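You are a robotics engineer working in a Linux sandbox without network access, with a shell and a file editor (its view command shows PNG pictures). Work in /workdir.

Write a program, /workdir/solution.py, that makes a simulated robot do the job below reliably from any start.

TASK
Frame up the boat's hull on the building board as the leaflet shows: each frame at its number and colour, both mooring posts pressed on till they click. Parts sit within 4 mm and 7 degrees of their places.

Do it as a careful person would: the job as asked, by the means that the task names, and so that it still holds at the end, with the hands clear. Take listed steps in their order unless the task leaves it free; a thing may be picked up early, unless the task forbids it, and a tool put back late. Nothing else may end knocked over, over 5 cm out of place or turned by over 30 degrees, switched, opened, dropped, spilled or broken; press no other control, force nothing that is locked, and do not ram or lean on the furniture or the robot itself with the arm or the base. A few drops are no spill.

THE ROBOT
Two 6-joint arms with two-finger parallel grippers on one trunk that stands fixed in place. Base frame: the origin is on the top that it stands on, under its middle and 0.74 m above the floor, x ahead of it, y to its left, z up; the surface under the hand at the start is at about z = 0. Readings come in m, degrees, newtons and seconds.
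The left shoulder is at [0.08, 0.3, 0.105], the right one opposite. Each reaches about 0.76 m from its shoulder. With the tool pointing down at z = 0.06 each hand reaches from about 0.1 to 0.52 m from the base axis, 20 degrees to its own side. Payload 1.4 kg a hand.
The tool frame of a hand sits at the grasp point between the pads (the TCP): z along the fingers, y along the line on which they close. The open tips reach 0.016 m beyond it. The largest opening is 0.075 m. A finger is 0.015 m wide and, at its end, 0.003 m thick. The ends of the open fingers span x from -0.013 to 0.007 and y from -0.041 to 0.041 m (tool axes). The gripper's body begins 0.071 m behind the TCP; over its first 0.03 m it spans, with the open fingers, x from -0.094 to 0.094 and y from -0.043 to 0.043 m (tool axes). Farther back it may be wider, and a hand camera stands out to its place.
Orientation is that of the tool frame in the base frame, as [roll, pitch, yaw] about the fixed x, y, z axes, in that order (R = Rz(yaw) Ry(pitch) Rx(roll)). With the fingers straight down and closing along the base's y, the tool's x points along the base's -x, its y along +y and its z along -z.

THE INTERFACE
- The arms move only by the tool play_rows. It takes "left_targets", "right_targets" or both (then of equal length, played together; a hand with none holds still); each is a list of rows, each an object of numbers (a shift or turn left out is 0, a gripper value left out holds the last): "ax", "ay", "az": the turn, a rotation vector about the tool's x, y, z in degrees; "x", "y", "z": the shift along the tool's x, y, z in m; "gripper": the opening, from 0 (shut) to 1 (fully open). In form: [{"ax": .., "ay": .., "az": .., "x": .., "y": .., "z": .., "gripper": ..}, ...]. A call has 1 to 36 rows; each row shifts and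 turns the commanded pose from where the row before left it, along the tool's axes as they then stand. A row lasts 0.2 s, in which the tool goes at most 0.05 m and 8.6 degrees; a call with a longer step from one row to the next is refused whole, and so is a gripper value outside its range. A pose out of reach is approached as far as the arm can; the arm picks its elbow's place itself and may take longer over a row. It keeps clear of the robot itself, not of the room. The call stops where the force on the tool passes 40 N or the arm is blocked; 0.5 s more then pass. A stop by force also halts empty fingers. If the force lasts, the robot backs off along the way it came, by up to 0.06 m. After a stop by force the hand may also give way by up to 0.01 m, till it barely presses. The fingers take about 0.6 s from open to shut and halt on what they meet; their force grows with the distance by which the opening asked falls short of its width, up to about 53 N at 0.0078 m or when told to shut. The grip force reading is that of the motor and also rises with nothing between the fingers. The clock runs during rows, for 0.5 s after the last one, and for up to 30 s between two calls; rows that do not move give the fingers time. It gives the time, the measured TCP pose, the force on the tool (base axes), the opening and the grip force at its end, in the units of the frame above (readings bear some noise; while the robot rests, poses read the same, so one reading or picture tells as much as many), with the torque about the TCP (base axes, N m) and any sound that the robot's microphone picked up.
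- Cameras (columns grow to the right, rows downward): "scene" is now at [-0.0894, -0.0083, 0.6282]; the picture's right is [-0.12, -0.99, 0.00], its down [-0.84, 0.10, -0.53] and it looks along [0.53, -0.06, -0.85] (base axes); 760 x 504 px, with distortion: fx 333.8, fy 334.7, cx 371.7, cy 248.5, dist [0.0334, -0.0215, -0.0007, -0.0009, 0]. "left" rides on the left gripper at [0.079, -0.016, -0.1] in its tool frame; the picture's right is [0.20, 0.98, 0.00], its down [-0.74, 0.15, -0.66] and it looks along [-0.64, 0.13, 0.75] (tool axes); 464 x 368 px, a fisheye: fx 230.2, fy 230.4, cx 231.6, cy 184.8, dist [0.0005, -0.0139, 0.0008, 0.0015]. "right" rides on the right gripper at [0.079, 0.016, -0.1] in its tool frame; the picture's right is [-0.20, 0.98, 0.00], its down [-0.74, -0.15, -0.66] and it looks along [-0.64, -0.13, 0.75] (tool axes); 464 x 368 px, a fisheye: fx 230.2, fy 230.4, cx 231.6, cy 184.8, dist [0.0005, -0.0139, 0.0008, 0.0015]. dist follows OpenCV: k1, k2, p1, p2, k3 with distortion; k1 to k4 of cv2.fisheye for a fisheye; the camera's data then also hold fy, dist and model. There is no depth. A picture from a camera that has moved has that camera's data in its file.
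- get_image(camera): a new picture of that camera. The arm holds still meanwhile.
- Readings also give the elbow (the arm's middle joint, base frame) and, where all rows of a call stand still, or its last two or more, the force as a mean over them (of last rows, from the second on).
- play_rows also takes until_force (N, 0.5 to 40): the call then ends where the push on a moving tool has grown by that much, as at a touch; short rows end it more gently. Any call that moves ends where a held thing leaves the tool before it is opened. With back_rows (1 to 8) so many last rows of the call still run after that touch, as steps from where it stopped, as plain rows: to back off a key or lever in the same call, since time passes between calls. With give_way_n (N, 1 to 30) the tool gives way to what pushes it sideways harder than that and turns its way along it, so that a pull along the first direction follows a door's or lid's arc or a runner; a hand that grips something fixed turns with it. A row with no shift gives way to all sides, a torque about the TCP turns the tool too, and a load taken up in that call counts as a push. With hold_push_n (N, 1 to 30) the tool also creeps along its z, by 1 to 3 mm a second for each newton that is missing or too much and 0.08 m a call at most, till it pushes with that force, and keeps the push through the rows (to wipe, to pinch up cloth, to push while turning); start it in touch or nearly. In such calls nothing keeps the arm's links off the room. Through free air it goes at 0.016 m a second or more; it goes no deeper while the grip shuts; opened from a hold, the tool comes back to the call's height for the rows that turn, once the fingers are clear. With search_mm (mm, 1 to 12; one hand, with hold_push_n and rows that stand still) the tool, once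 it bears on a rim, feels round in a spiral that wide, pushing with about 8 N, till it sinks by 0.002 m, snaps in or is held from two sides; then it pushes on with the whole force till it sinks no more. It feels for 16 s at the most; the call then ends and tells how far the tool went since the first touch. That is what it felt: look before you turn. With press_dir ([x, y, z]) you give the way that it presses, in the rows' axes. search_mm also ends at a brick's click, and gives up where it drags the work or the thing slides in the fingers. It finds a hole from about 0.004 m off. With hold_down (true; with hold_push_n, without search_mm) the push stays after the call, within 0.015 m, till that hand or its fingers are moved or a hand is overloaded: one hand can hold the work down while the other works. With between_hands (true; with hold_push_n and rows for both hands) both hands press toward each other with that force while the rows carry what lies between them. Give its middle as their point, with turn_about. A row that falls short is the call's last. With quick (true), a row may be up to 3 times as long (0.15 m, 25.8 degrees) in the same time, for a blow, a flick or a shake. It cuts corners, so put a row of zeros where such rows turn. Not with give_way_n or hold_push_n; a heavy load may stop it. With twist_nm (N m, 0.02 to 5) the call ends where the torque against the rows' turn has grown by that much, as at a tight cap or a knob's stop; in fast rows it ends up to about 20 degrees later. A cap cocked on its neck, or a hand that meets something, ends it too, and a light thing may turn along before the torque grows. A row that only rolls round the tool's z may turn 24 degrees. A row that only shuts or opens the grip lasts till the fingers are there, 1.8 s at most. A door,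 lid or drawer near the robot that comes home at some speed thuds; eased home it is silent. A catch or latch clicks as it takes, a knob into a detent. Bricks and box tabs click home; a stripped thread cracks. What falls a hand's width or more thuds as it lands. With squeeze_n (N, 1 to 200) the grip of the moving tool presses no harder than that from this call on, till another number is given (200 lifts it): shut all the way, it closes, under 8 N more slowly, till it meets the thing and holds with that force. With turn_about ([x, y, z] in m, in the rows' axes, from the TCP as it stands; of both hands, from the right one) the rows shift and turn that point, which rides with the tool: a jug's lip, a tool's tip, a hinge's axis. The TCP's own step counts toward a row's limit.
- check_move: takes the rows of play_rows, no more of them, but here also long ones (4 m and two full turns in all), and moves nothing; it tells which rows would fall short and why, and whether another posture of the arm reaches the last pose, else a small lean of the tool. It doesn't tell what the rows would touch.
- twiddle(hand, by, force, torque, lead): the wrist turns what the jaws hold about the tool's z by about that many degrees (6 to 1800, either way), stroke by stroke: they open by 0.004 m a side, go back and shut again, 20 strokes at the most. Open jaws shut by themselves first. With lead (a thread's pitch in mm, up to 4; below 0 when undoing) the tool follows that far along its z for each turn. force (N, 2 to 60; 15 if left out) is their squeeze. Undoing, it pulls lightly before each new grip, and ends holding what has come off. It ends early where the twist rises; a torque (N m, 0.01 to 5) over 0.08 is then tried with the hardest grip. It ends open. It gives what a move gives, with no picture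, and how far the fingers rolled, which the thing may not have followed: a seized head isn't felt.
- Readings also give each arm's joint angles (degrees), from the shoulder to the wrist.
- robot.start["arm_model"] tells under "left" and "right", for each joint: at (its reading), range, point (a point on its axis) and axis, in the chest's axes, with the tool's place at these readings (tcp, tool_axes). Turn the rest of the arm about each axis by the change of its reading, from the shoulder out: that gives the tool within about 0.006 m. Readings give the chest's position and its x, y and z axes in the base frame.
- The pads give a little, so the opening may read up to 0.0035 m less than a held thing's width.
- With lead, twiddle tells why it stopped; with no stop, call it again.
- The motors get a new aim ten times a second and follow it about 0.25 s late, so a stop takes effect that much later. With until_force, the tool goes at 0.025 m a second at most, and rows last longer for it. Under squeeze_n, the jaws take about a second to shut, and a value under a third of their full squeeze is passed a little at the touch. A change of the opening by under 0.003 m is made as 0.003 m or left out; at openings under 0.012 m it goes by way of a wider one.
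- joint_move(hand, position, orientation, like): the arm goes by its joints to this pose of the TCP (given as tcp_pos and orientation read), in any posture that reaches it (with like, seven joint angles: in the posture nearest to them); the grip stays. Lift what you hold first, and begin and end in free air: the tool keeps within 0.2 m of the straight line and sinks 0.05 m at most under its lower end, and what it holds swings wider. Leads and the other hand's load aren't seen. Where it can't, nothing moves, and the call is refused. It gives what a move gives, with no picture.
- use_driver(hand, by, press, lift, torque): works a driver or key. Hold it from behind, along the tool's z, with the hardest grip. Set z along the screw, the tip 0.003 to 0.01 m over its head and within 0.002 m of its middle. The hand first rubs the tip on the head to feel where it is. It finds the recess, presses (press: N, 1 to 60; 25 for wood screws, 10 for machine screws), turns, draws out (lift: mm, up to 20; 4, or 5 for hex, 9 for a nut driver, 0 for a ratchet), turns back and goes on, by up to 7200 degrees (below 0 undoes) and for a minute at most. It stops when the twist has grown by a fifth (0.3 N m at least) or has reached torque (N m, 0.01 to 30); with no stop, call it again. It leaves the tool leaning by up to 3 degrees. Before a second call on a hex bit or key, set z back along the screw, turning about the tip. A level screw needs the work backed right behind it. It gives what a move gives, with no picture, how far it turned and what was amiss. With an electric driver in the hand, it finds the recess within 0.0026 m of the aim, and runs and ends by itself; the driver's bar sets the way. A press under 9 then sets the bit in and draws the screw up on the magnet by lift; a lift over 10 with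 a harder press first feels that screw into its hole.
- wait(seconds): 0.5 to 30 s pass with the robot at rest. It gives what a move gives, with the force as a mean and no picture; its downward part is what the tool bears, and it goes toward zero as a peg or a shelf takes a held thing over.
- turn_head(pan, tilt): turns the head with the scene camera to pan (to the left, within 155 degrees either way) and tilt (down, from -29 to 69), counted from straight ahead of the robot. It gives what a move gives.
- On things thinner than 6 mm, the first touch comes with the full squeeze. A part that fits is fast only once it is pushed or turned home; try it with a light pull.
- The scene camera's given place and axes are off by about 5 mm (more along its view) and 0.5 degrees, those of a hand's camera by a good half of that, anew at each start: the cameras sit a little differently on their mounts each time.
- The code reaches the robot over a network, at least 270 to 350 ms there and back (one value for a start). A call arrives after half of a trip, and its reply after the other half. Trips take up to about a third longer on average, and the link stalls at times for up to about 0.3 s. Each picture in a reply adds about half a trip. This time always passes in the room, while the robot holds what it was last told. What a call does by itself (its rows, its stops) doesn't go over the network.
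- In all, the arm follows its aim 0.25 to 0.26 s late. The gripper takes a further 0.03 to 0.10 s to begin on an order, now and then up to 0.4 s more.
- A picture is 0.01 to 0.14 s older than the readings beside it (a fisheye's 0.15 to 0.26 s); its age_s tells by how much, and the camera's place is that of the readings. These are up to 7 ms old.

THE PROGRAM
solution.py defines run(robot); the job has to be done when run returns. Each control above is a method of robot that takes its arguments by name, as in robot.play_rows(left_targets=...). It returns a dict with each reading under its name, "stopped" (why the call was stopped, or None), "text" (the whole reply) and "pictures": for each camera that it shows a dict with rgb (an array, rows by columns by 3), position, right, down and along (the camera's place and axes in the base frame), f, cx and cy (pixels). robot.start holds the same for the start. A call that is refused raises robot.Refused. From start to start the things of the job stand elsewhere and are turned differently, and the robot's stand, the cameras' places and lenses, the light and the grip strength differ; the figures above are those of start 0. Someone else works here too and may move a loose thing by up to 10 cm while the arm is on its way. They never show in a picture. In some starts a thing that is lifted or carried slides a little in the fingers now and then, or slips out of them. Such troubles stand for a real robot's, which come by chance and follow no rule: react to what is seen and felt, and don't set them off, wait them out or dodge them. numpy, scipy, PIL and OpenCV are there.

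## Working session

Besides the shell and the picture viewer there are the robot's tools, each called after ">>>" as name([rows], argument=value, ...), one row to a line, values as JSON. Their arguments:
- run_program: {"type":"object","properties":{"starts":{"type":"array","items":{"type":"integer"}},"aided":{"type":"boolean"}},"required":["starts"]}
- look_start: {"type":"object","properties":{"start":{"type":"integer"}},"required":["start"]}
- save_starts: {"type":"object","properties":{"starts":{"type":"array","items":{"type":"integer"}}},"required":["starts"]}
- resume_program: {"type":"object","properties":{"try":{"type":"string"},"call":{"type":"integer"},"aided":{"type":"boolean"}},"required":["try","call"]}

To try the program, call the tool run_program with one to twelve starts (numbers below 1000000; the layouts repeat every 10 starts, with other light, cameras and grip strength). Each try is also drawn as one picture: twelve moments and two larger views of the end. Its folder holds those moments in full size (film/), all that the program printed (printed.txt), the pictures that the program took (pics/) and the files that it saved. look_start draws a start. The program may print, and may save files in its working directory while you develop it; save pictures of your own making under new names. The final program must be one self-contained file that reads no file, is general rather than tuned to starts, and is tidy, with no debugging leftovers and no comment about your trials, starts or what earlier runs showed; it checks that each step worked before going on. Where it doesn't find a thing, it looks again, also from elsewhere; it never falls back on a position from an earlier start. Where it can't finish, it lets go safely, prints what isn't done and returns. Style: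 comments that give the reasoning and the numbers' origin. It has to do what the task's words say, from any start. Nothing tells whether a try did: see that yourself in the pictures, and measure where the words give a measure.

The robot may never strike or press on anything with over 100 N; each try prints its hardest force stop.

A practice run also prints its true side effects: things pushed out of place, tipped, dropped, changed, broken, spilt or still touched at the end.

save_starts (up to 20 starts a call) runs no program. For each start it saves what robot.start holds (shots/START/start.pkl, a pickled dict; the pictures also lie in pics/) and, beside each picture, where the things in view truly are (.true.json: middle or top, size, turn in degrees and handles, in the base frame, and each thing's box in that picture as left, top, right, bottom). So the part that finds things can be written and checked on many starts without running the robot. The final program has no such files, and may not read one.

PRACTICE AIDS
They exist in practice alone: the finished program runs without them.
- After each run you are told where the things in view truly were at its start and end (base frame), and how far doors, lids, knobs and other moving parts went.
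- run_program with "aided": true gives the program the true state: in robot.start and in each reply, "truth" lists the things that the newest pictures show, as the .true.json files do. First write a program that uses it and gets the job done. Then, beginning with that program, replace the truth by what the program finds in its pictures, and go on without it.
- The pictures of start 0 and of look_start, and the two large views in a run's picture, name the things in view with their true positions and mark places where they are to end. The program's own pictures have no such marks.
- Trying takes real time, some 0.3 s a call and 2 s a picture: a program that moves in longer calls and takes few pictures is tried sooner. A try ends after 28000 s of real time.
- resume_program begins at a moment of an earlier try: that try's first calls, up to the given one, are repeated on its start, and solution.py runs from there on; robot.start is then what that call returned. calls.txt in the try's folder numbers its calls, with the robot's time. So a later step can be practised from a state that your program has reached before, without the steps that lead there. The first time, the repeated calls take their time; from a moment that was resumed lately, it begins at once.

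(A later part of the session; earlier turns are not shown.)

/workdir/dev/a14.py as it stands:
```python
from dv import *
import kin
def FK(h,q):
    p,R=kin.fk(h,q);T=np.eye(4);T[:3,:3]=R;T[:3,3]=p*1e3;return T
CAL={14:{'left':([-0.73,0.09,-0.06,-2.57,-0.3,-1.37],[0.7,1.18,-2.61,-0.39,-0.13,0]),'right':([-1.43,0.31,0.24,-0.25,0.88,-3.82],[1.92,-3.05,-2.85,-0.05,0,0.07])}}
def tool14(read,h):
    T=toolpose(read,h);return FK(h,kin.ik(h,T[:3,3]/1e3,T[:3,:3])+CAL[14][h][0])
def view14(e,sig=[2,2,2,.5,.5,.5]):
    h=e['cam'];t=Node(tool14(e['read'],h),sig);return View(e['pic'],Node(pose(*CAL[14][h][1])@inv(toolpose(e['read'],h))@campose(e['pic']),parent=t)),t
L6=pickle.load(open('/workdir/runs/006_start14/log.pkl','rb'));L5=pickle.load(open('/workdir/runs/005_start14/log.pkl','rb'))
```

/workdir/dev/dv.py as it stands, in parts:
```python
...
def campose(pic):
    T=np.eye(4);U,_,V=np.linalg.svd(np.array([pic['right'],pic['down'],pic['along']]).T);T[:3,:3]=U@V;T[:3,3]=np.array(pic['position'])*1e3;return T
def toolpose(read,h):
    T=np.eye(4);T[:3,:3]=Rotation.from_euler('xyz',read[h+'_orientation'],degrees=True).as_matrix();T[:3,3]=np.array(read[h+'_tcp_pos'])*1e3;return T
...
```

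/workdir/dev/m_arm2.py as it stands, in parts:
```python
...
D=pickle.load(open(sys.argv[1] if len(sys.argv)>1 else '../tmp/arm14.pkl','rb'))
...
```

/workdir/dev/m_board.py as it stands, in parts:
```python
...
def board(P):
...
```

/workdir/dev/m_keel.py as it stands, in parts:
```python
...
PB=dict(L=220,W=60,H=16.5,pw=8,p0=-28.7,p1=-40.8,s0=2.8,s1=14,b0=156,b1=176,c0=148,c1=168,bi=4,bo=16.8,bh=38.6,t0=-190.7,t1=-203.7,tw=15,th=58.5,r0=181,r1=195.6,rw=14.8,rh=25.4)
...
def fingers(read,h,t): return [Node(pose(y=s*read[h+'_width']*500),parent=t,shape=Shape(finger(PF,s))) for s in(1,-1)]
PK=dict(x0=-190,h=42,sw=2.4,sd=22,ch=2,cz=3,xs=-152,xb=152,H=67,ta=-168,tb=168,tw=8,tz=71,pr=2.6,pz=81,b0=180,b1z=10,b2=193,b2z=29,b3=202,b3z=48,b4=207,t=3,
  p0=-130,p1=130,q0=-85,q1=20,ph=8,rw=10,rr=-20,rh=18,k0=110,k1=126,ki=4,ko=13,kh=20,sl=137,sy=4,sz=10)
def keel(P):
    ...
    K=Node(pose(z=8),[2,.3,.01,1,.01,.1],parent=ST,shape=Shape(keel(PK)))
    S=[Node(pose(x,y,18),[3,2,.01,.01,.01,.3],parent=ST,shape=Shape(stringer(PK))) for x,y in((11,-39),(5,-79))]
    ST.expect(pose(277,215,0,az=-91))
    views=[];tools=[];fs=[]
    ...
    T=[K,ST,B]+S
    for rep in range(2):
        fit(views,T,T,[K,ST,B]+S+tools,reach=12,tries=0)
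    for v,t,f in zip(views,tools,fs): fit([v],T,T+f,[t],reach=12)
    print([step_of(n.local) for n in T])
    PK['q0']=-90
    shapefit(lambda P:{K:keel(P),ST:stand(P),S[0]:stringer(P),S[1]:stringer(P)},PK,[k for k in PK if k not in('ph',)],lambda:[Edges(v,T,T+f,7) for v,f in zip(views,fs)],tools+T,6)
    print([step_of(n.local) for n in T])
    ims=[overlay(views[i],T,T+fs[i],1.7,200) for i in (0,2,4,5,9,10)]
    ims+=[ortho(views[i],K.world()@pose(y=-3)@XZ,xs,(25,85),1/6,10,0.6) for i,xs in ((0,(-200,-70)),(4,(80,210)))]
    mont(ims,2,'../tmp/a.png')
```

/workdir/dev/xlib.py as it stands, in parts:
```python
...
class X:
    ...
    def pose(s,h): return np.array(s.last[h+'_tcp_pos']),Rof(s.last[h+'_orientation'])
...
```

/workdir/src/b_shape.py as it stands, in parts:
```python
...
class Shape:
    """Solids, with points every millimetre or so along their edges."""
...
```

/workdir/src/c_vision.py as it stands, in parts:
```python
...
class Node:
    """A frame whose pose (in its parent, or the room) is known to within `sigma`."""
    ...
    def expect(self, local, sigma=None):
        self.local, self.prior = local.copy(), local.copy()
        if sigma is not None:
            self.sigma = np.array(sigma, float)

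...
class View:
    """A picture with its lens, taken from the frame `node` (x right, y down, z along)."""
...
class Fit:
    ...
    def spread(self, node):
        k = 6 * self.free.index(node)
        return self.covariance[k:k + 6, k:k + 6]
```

View /workdir/tmp/a.png

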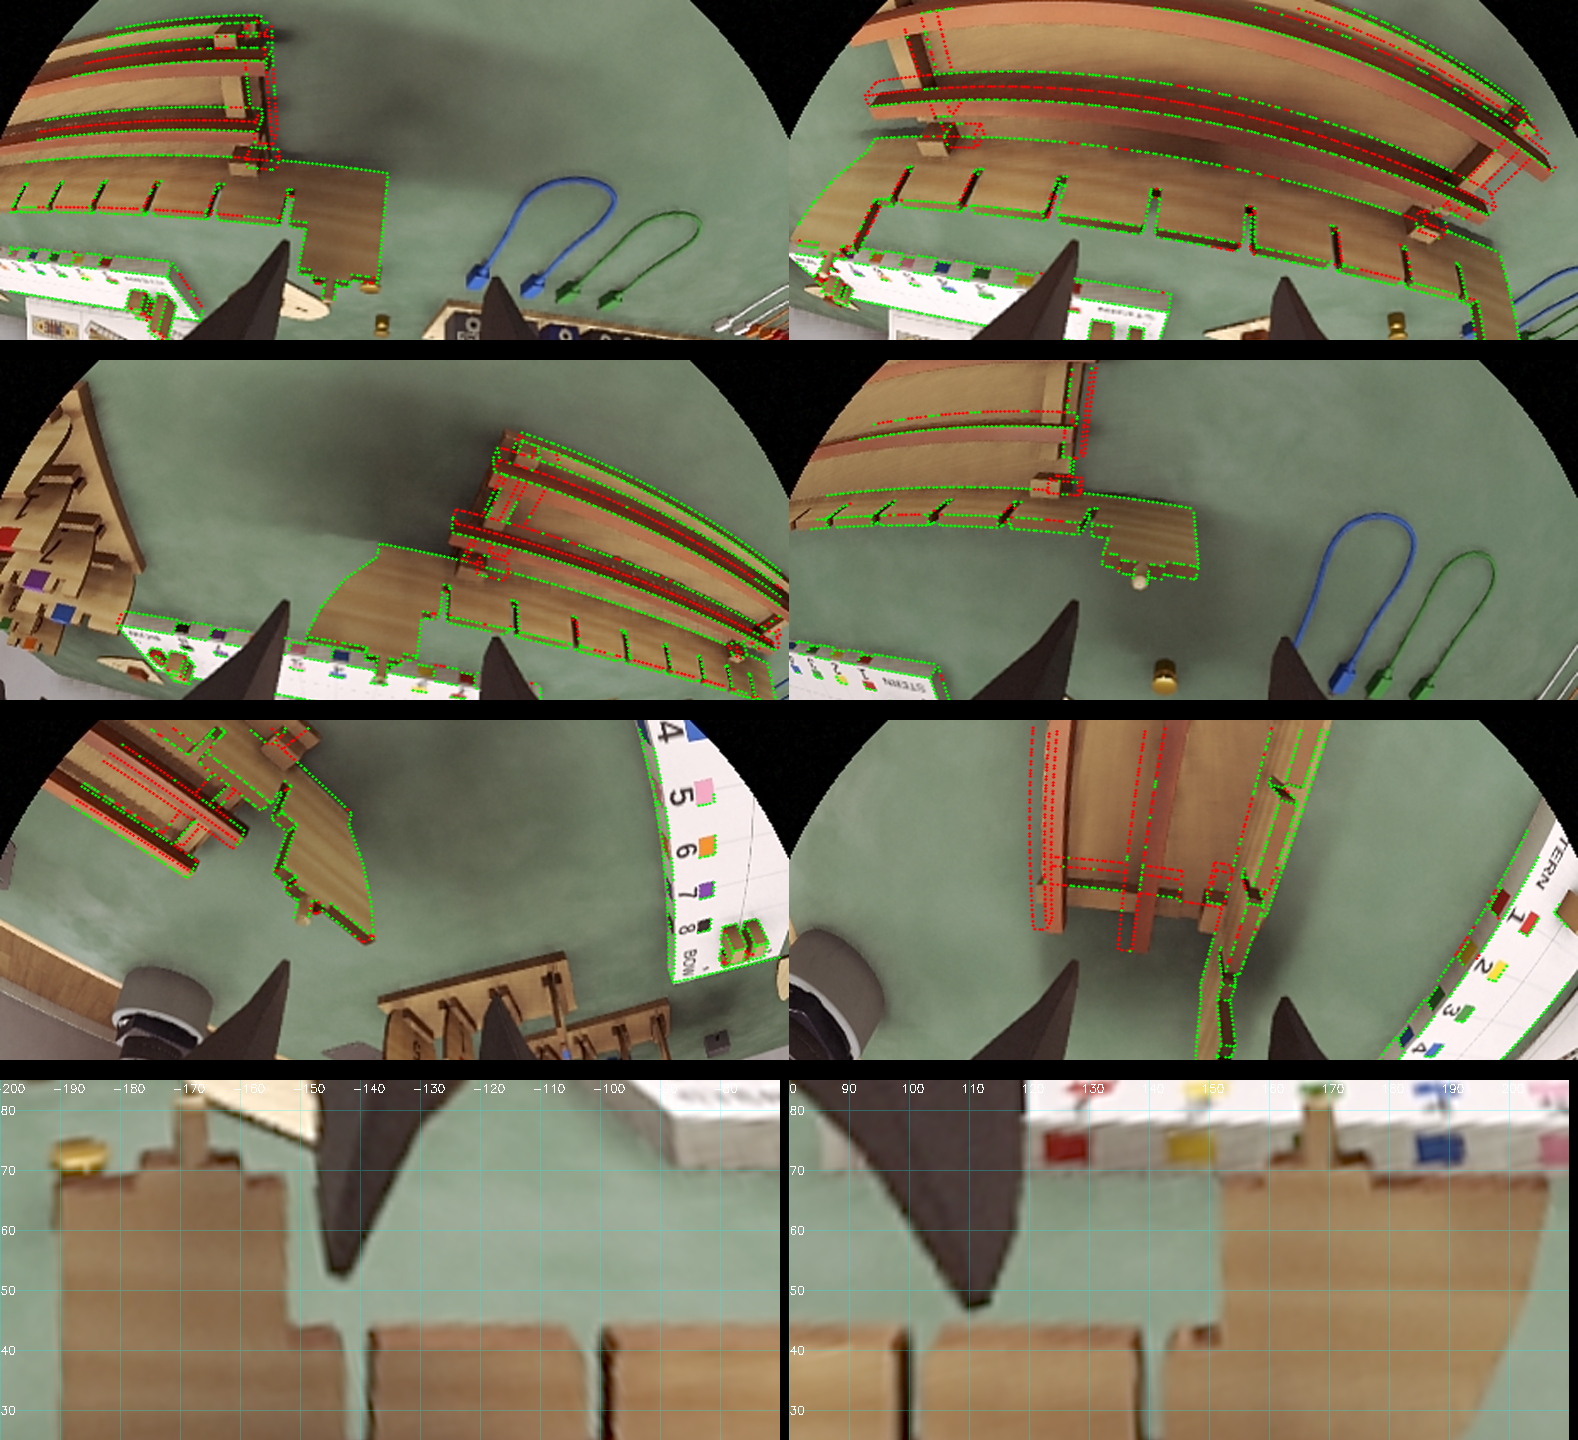

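```bash
cd /workdir/dev; python3 - <<'EOF'
s=open('m_keel.py').read()
s=s.replace("PK=dict(x0=-190,h=42,sw=2.4,sd=22,ch=2,cz=3,xs=-152,xb=152,H=67,ta=-168,tb=168,tw=8,tz=71,pr=2.6,pz=81,b0=180,b1z=10,b2=193,b2z=29,b3=202,b3z=48,b4=207,t=3,","PK=dict(x0=-190,h=40.3,sw=2.3,sd=20.3,ch=1.2,cz=3,xs=-152,xb=152,H=66.4,ta=-168,tb=168,tw=9,tz=70.4,pr=2.76,pz=81,b0=180,b1z=10.5,b2=194.3,b2z=29,b3=203.4,b3z=49.5,b4=207,t=3,")
s=s.replace("p0=-130,p1=130,q0=-85,q1=20,ph=8,rw=10,rr=-20,rh=18,k0=110,k1=126,ki=4,ko=13,kh=20,","p0=-125,p1=125,q0=-90,q1=19,ph=8,rw=10,rr=-22,rh=18,k0=109,k1=124,ki=4,ko=12,kh=20,")
s=s.replace("ST.expect(pose(277,215,0,az=-91))","ST.expect(pose(283.8,210.6,0,az=-90.6));K.expect(pose(-4,0,8))").replace("((11,-39),(5,-79))","((7.5,-39),(1.5,-79))")
s=s.replace("    for rep in range(2):\n        fit(views,T,T,[K,ST,B]+S+tools,reach=12,tries=0)\n","    B.expect(pose(495.2,-5.7,0,az=-91.1))\n").replace("    PK['q0']=-90\n","")
s=s.replace("for i in (0,2,4,5,9,10)]","for i in (2,5,9,10)]").replace("    ims+=[ortho","    if 0: ims+=[ortho")
open('m_keel.py','w').write(s)
EOF
python3 m_keel.py
cat > a4.py <<'EOF'
from m_keel import *
from scipy.optimize import least_squares
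L4=pickle.load(open('/workdir/runs/004_start4/log.pkl','rb'))
if not os.path.exists('../tmp/cal4.pkl'):
    B=Node(pose(490.3,-0.5,0,az=-90),shape=Shape(board(PB)));D=[]
    for e in L4[19:33]:
        C=campose(e['pic']);T=toolpose(e['read'],e['cam']);t=Node(T,[6,6,6,3,3,3]);v=View(e['pic'],Node(inv(T)@C,parent=t))
        for r in (30,12): f=fit([v],[B],[B]+fingers(e['read'],e['cam'],t),[t],reach=r)
        D.append(dict(h=e['cam'],read=T,true=t.local,cov=f.spread(t)))
    pickle.dump(D,open('../tmp/cal4.pkl','wb'))
EOF
python3 a4.py; python3 m_arm2.py ../tmp/cal4.pkl | head -4
```

```text
[array([-4.,  0.,  8.,  0.,  0.,  0.]), array([283.8, 210.6,   0. ,  -0. ,  -0. , -90.6]), array([495.2,  -5.7,   0. ,  -0. ,  -0. , -91.1]), array([  7.5, -39. ,  18. ,   0. ,   0. ,   0. ]), array([  1.5, -79. ,  18. ,   0. ,   0. ,   0. ])]
x0=-190.17(0.18), h=39.73(0.08), sw=2.26(0.06), sd=19.84(0.15), ch=1.14(0.11), cz=2.83(0.55), xs=-152.13(0.17), xb=151.95(0.16), H=65.66(0.12), ta=-168.15(0.18), tb=167.92(0.15), tw=8.92(0.15), tz=69.65(0.15), pr=2.73(0.09), pz=80.94(3.00), b0=179.98(0.32), b1z=9.70(0.82), b2=194.14(0.98), b2z=28.07(1.65), b3=203.03(0.70), b3z=48.23(1.92), b4=206.82(0.27), t=3.02(0.03), p0=-129.90(0.15), p1=121.15(0.52), q0=-89.95(0.12), q1=19.41(0.15), rw=12.28(0.11), rr=-22.88(0.23), rh=15.46(0.18), k0=112.24(0.12), k1=127.60(0.09), ki=3.67(0.17), ko=13.44(0.11), kh=21.63(0.17), sl=136.88(0.10), sy=3.97(0.02), sz=9.71(0.07)
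[array([-7.96, -0.12,  8.  , -0.39,  0.  , -0.02]), array([284.26, 206.16,  -0.  ,   0.  ,   0.01, -90.67]), array([495.54,  -6.34,   0.  ,  -0.  ,   0.  , -91.1 ]), array([  2.86, -38.93,  18.  ,  -0.  ,  -0.  ,  -0.01]), array([ -3.16, -78.93,  18.  ,   0.  ,   0.  ,  -0.01])]
nosag cost 50.586532690326315 board [-4.   -3.19  1.18]
 off [-0.98 -0.44  0.6  -2.96 -0.18 -1.21] mount [ 1.32  5.06 -0.49 -0.32  0.13 -0.04] sag [ 0.  0.  0.  0.  0. -0.]
 off [-1.41 -0.79  1.2  -0.52  0.52 -4.14] mount [-1.43 -0.41  5.62  0.2   0.21  0.04] sag [-0.  0.  0.  0. -0. -0.]
 rms [0.39 0.45 0.57 0.13 0.16 0.09]
```

View /workdir/tmp/a.png

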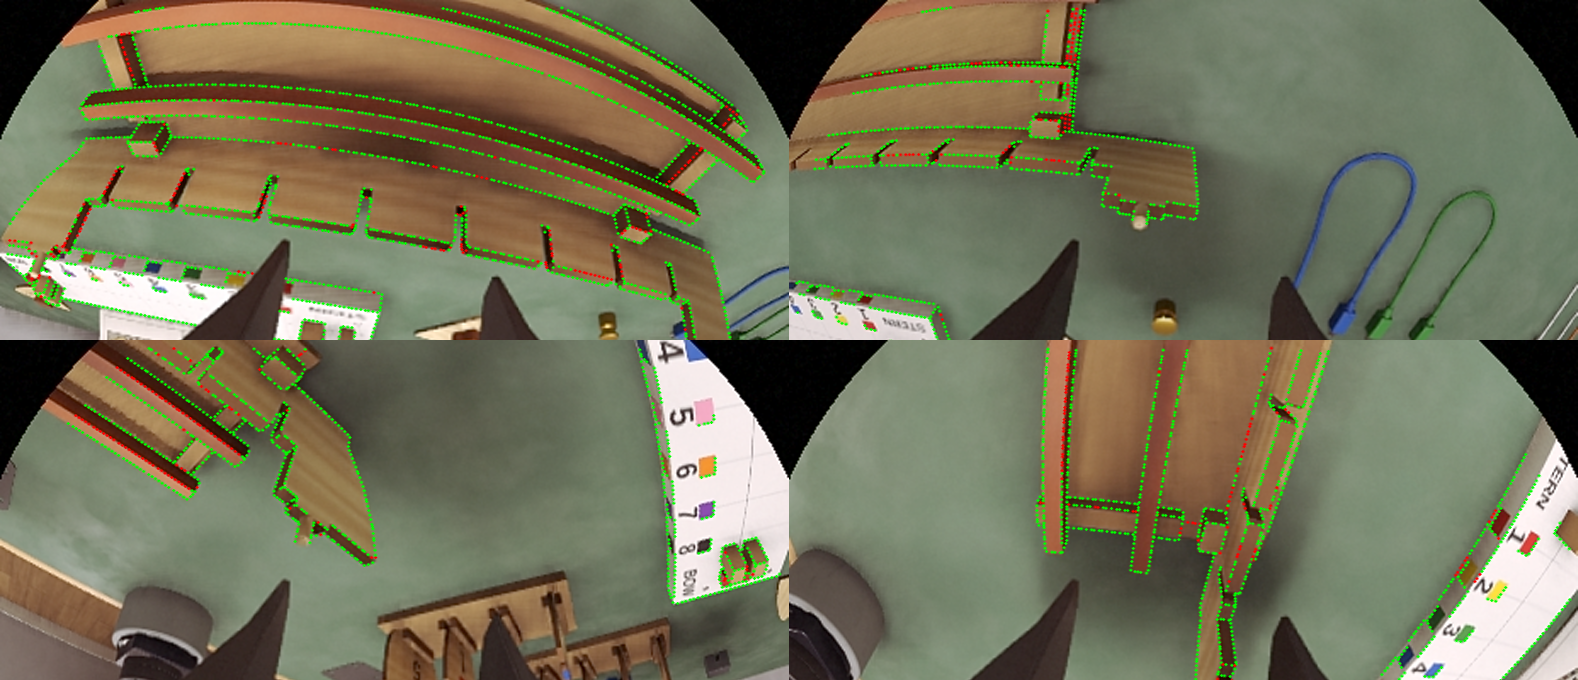

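```bash
cd /workdir; ls; ls src dev runs; cat src/a_base.py src/b_shape.py
```

```text
dev
pics
runs
shots
solution.py
src
start0
tmp
dev:
a14.py
a4.py
cam.py
dv.py
e1.py
e2.py
e3.py
k0.py
kin.py
m_arm.py
m_arm2.py
m_board.py
m_fing.py
m_keel.py
mont.py
show.py
t1.py
t2.py
t3.py
t4.py
t5.py
t6.py
xlib.py

runs:
002_start8
003_start4
004_start4
005_start14
006_start14

src:
a_base.py
b_shape.py
c_vision.py
import cv2
import numpy as np
from scipy.spatial.transform import Rotation

# ---------------------------------------------------------------- poses
# Lengths are in mm and angles in degrees, except at the robot's interface.
# A pose is a 4 x 4 matrix; a "step" is (x, y, z, turn about x, y, z).

DEG = np.pi / 180
UP = np.array([0.0, 0.0, 1.0])


def turn(vector):
    """Rotation matrix of a rotation vector."""
    return cv2.Rodrigues(np.asarray(vector, float) * DEG)[0]


def turn_of(matrix):
    """Rotation vector of a rotation matrix."""
    return Rotation.from_matrix(matrix[:3, :3]).as_rotvec(degrees=True)


def pose(x=0.0, y=0.0, z=0.0, ax=0.0, ay=0.0, az=0.0):
    result = np.eye(4)
    result[:3, :3] = turn([ax, ay, az])
    result[:3, 3] = x, y, z
    return result


def step_of(matrix):
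    return np.concatenate([matrix[:3, 3], turn_of(matrix)])


def inv(matrix):
    result = np.eye(4)
    result[:3, :3] = matrix[:3, :3].T
    result[:3, 3] = -matrix[:3, :3].T @ matrix[:3, 3]
    return result


def apply(matrix, points):
    return np.asarray(points, float) @ matrix[:3, :3].T + matrix[:3, 3]


def shifted(matrix, offset):
    """The same pose, moved along the outer frame's axes."""
    result = matrix.copy()
    result[:3, 3] += offset
    return result


def yaw_of(matrix):
    return np.arctan2(matrix[1, 0], matrix[0, 0]) / DEG


def unit(vectors):
    return vectors / (np.linalg.norm(vectors, axis=-1, keepdims=True) + 1e-12)


def norm(vector):
    return float(np.linalg.norm(vector))


# ---------------------------------------------------------------- shapes

# Typical colours in the pictures.  Only their ratios are used.
PAINTS = dict(table=(88, 108, 76), white=(205, 198, 190), wood=(140, 100, 58), deck=(205, 175, 120),
              cedar=(135, 70, 42), brass=(150, 110, 35), hand=(38, 32, 32), lead=(75, 68, 68),
              copper=(140, 70, 25), navy=(40, 70, 135), red=(175, 28, 25), yellow=(215, 185, 35),
              green=(50, 125, 45), blue=(35, 75, 165), pink=(215, 135, 165), orange=(215, 115, 30),
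              purple=(100, 40, 140), black=(35, 30, 32))
PAINT_INDEX = {name: index for index, name in enumerate(PAINTS)}
PAINT_LOG = np.log(np.array(list(PAINTS.values())) + 10.0)


def slab(start, way, low, high):
    """Distances at which rays enter and leave a box."""
    one, other = (low - start) / way, (high - start) / way
    return np.minimum(one, other).max(1), np.maximum(one, other).min(1)


class Solid:
    """An outline drawn out from `low` to `high` along one axis (0, 1, 2 for x, y, z)."""

    def __init__(self, outline, axis, low, high, paint):
        self.outline, self.axis, self.paint = np.array(outline, float), axis, PAINT_INDEX[paint]
        self.plane = [k for k in range(3) if k != axis]
        self.sides = np.roll(self.outline, -1, 0) - self.outline
        self.low, self.high = self.lift(self.outline.min(0), low), self.lift(self.outline.max(0), high)
        self.is_box = len(self.outline) == 4 and not self.sides.prod(1).any()

    def lift(self, flat, level):
        return np.insert(np.asarray(flat, float), self.axis, level, -1)

    def hit(self, start, way):
        near, far = slab(start, way, self.low, self.high)
        result = np.where((near < far) & (near > 0), near, np.inf)
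        some = np.nonzero(np.isfinite(result))[0]
        if self.is_box or not len(some):
            return result
        flat, corner = way[some][:, self.plane], self.outline - start[self.plane]
        cross = flat[:, :1] * self.sides[:, 1] - flat[:, 1:] * self.sides[:, 0] + 1e-15
        at = (corner[:, 0] * self.sides[:, 1] - corner[:, 1] * self.sides[:, 0]) / cross
        part = (corner[:, 0] * flat[:, 1:] - corner[:, 1] * flat[:, :1]) / cross
        ahead = (part >= 0) & (part < 1) & (at > near[some, None] - 1e-6)
        wall = np.where(ahead & (at < far[some, None]), at, np.inf).min(1)
        result[some] = np.where(ahead.sum(1) % 2 == 1, near[some], wall)
        return result

    def edges(self):
        """Each edge's ends, the normals of its two faces, and whether it is a real corner."""
        area = (self.outline[:, 0] * self.sides[:, 1] - self.outline[:, 1] * self.sides[:, 0]).sum()
        walls = self.lift(unit(self.sides[:, ::-1] * [1, -1]) * np.sign(area), 0)
        lid, low, high = np.eye(3)[self.axis], self.low[self.axis], self.high[self.axis]
        for k, (corner, side) in enumerate(zip(self.outline, self.sides)):
            yield self.lift(corner, low), self.lift(corner + side, low), (walls[k], -lid), True
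            yield self.lift(corner, high), self.lift(corner + side, high), (walls[k], lid), True
            yield self.lift(corner, low), self.lift(corner, high), (walls[k], walls[k - 1]), walls[k] @ walls[k - 1] < 0.8


class Shape:
    """Solids, with points every millimetre or so along their edges."""

    def __init__(self, solids):
        self.solids = solids
        self.low = np.min([solid.low for solid in solids], 0)
        self.high = np.max([solid.high for solid in solids], 0)
        rows = []
        for index, solid in enumerate(solids):
            for one, other, faces, sharp in solid.edges():
                length = norm(other - one)
                count = int(length / 1.2)
                rows += [(one + (other - one) * (k + 0.5) / count, (other - one) / length, length / count,
                          faces, sharp, index) for k in range(count)]
        self.points, self.along, self.pitch, self.faces, self.sharp, self.solid = map(np.array, zip(*rows))

    def bounds(self, start, way):
        return slab(start, way, self.low, self.high)


def box(xs, ys, zs, paint):
    (x0, x1), (y0, y1) = sorted(xs), sorted(ys)
    return Solid([(x0, y0), (x1, y0), (x1, y1), (x0, y1)], 2, min(zs), max(zs), paint)


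def rod(x, radius, low, high, paint):
    angles = np.arange(16) * np.pi / 8
    return Solid(np.stack([x + radius * np.cos(angles), radius * np.sin(angles)], 1), 2, low, high, paint)


def mirrored(half, axis):
    """A whole outline from its half, mirrored in the given coordinate."""
    flip = np.array([-1, 1] if axis == 0 else [1, -1])
    return list(half) + [tuple(flip * point) for point in np.array(half, float)[::-1] if point[axis]]
```

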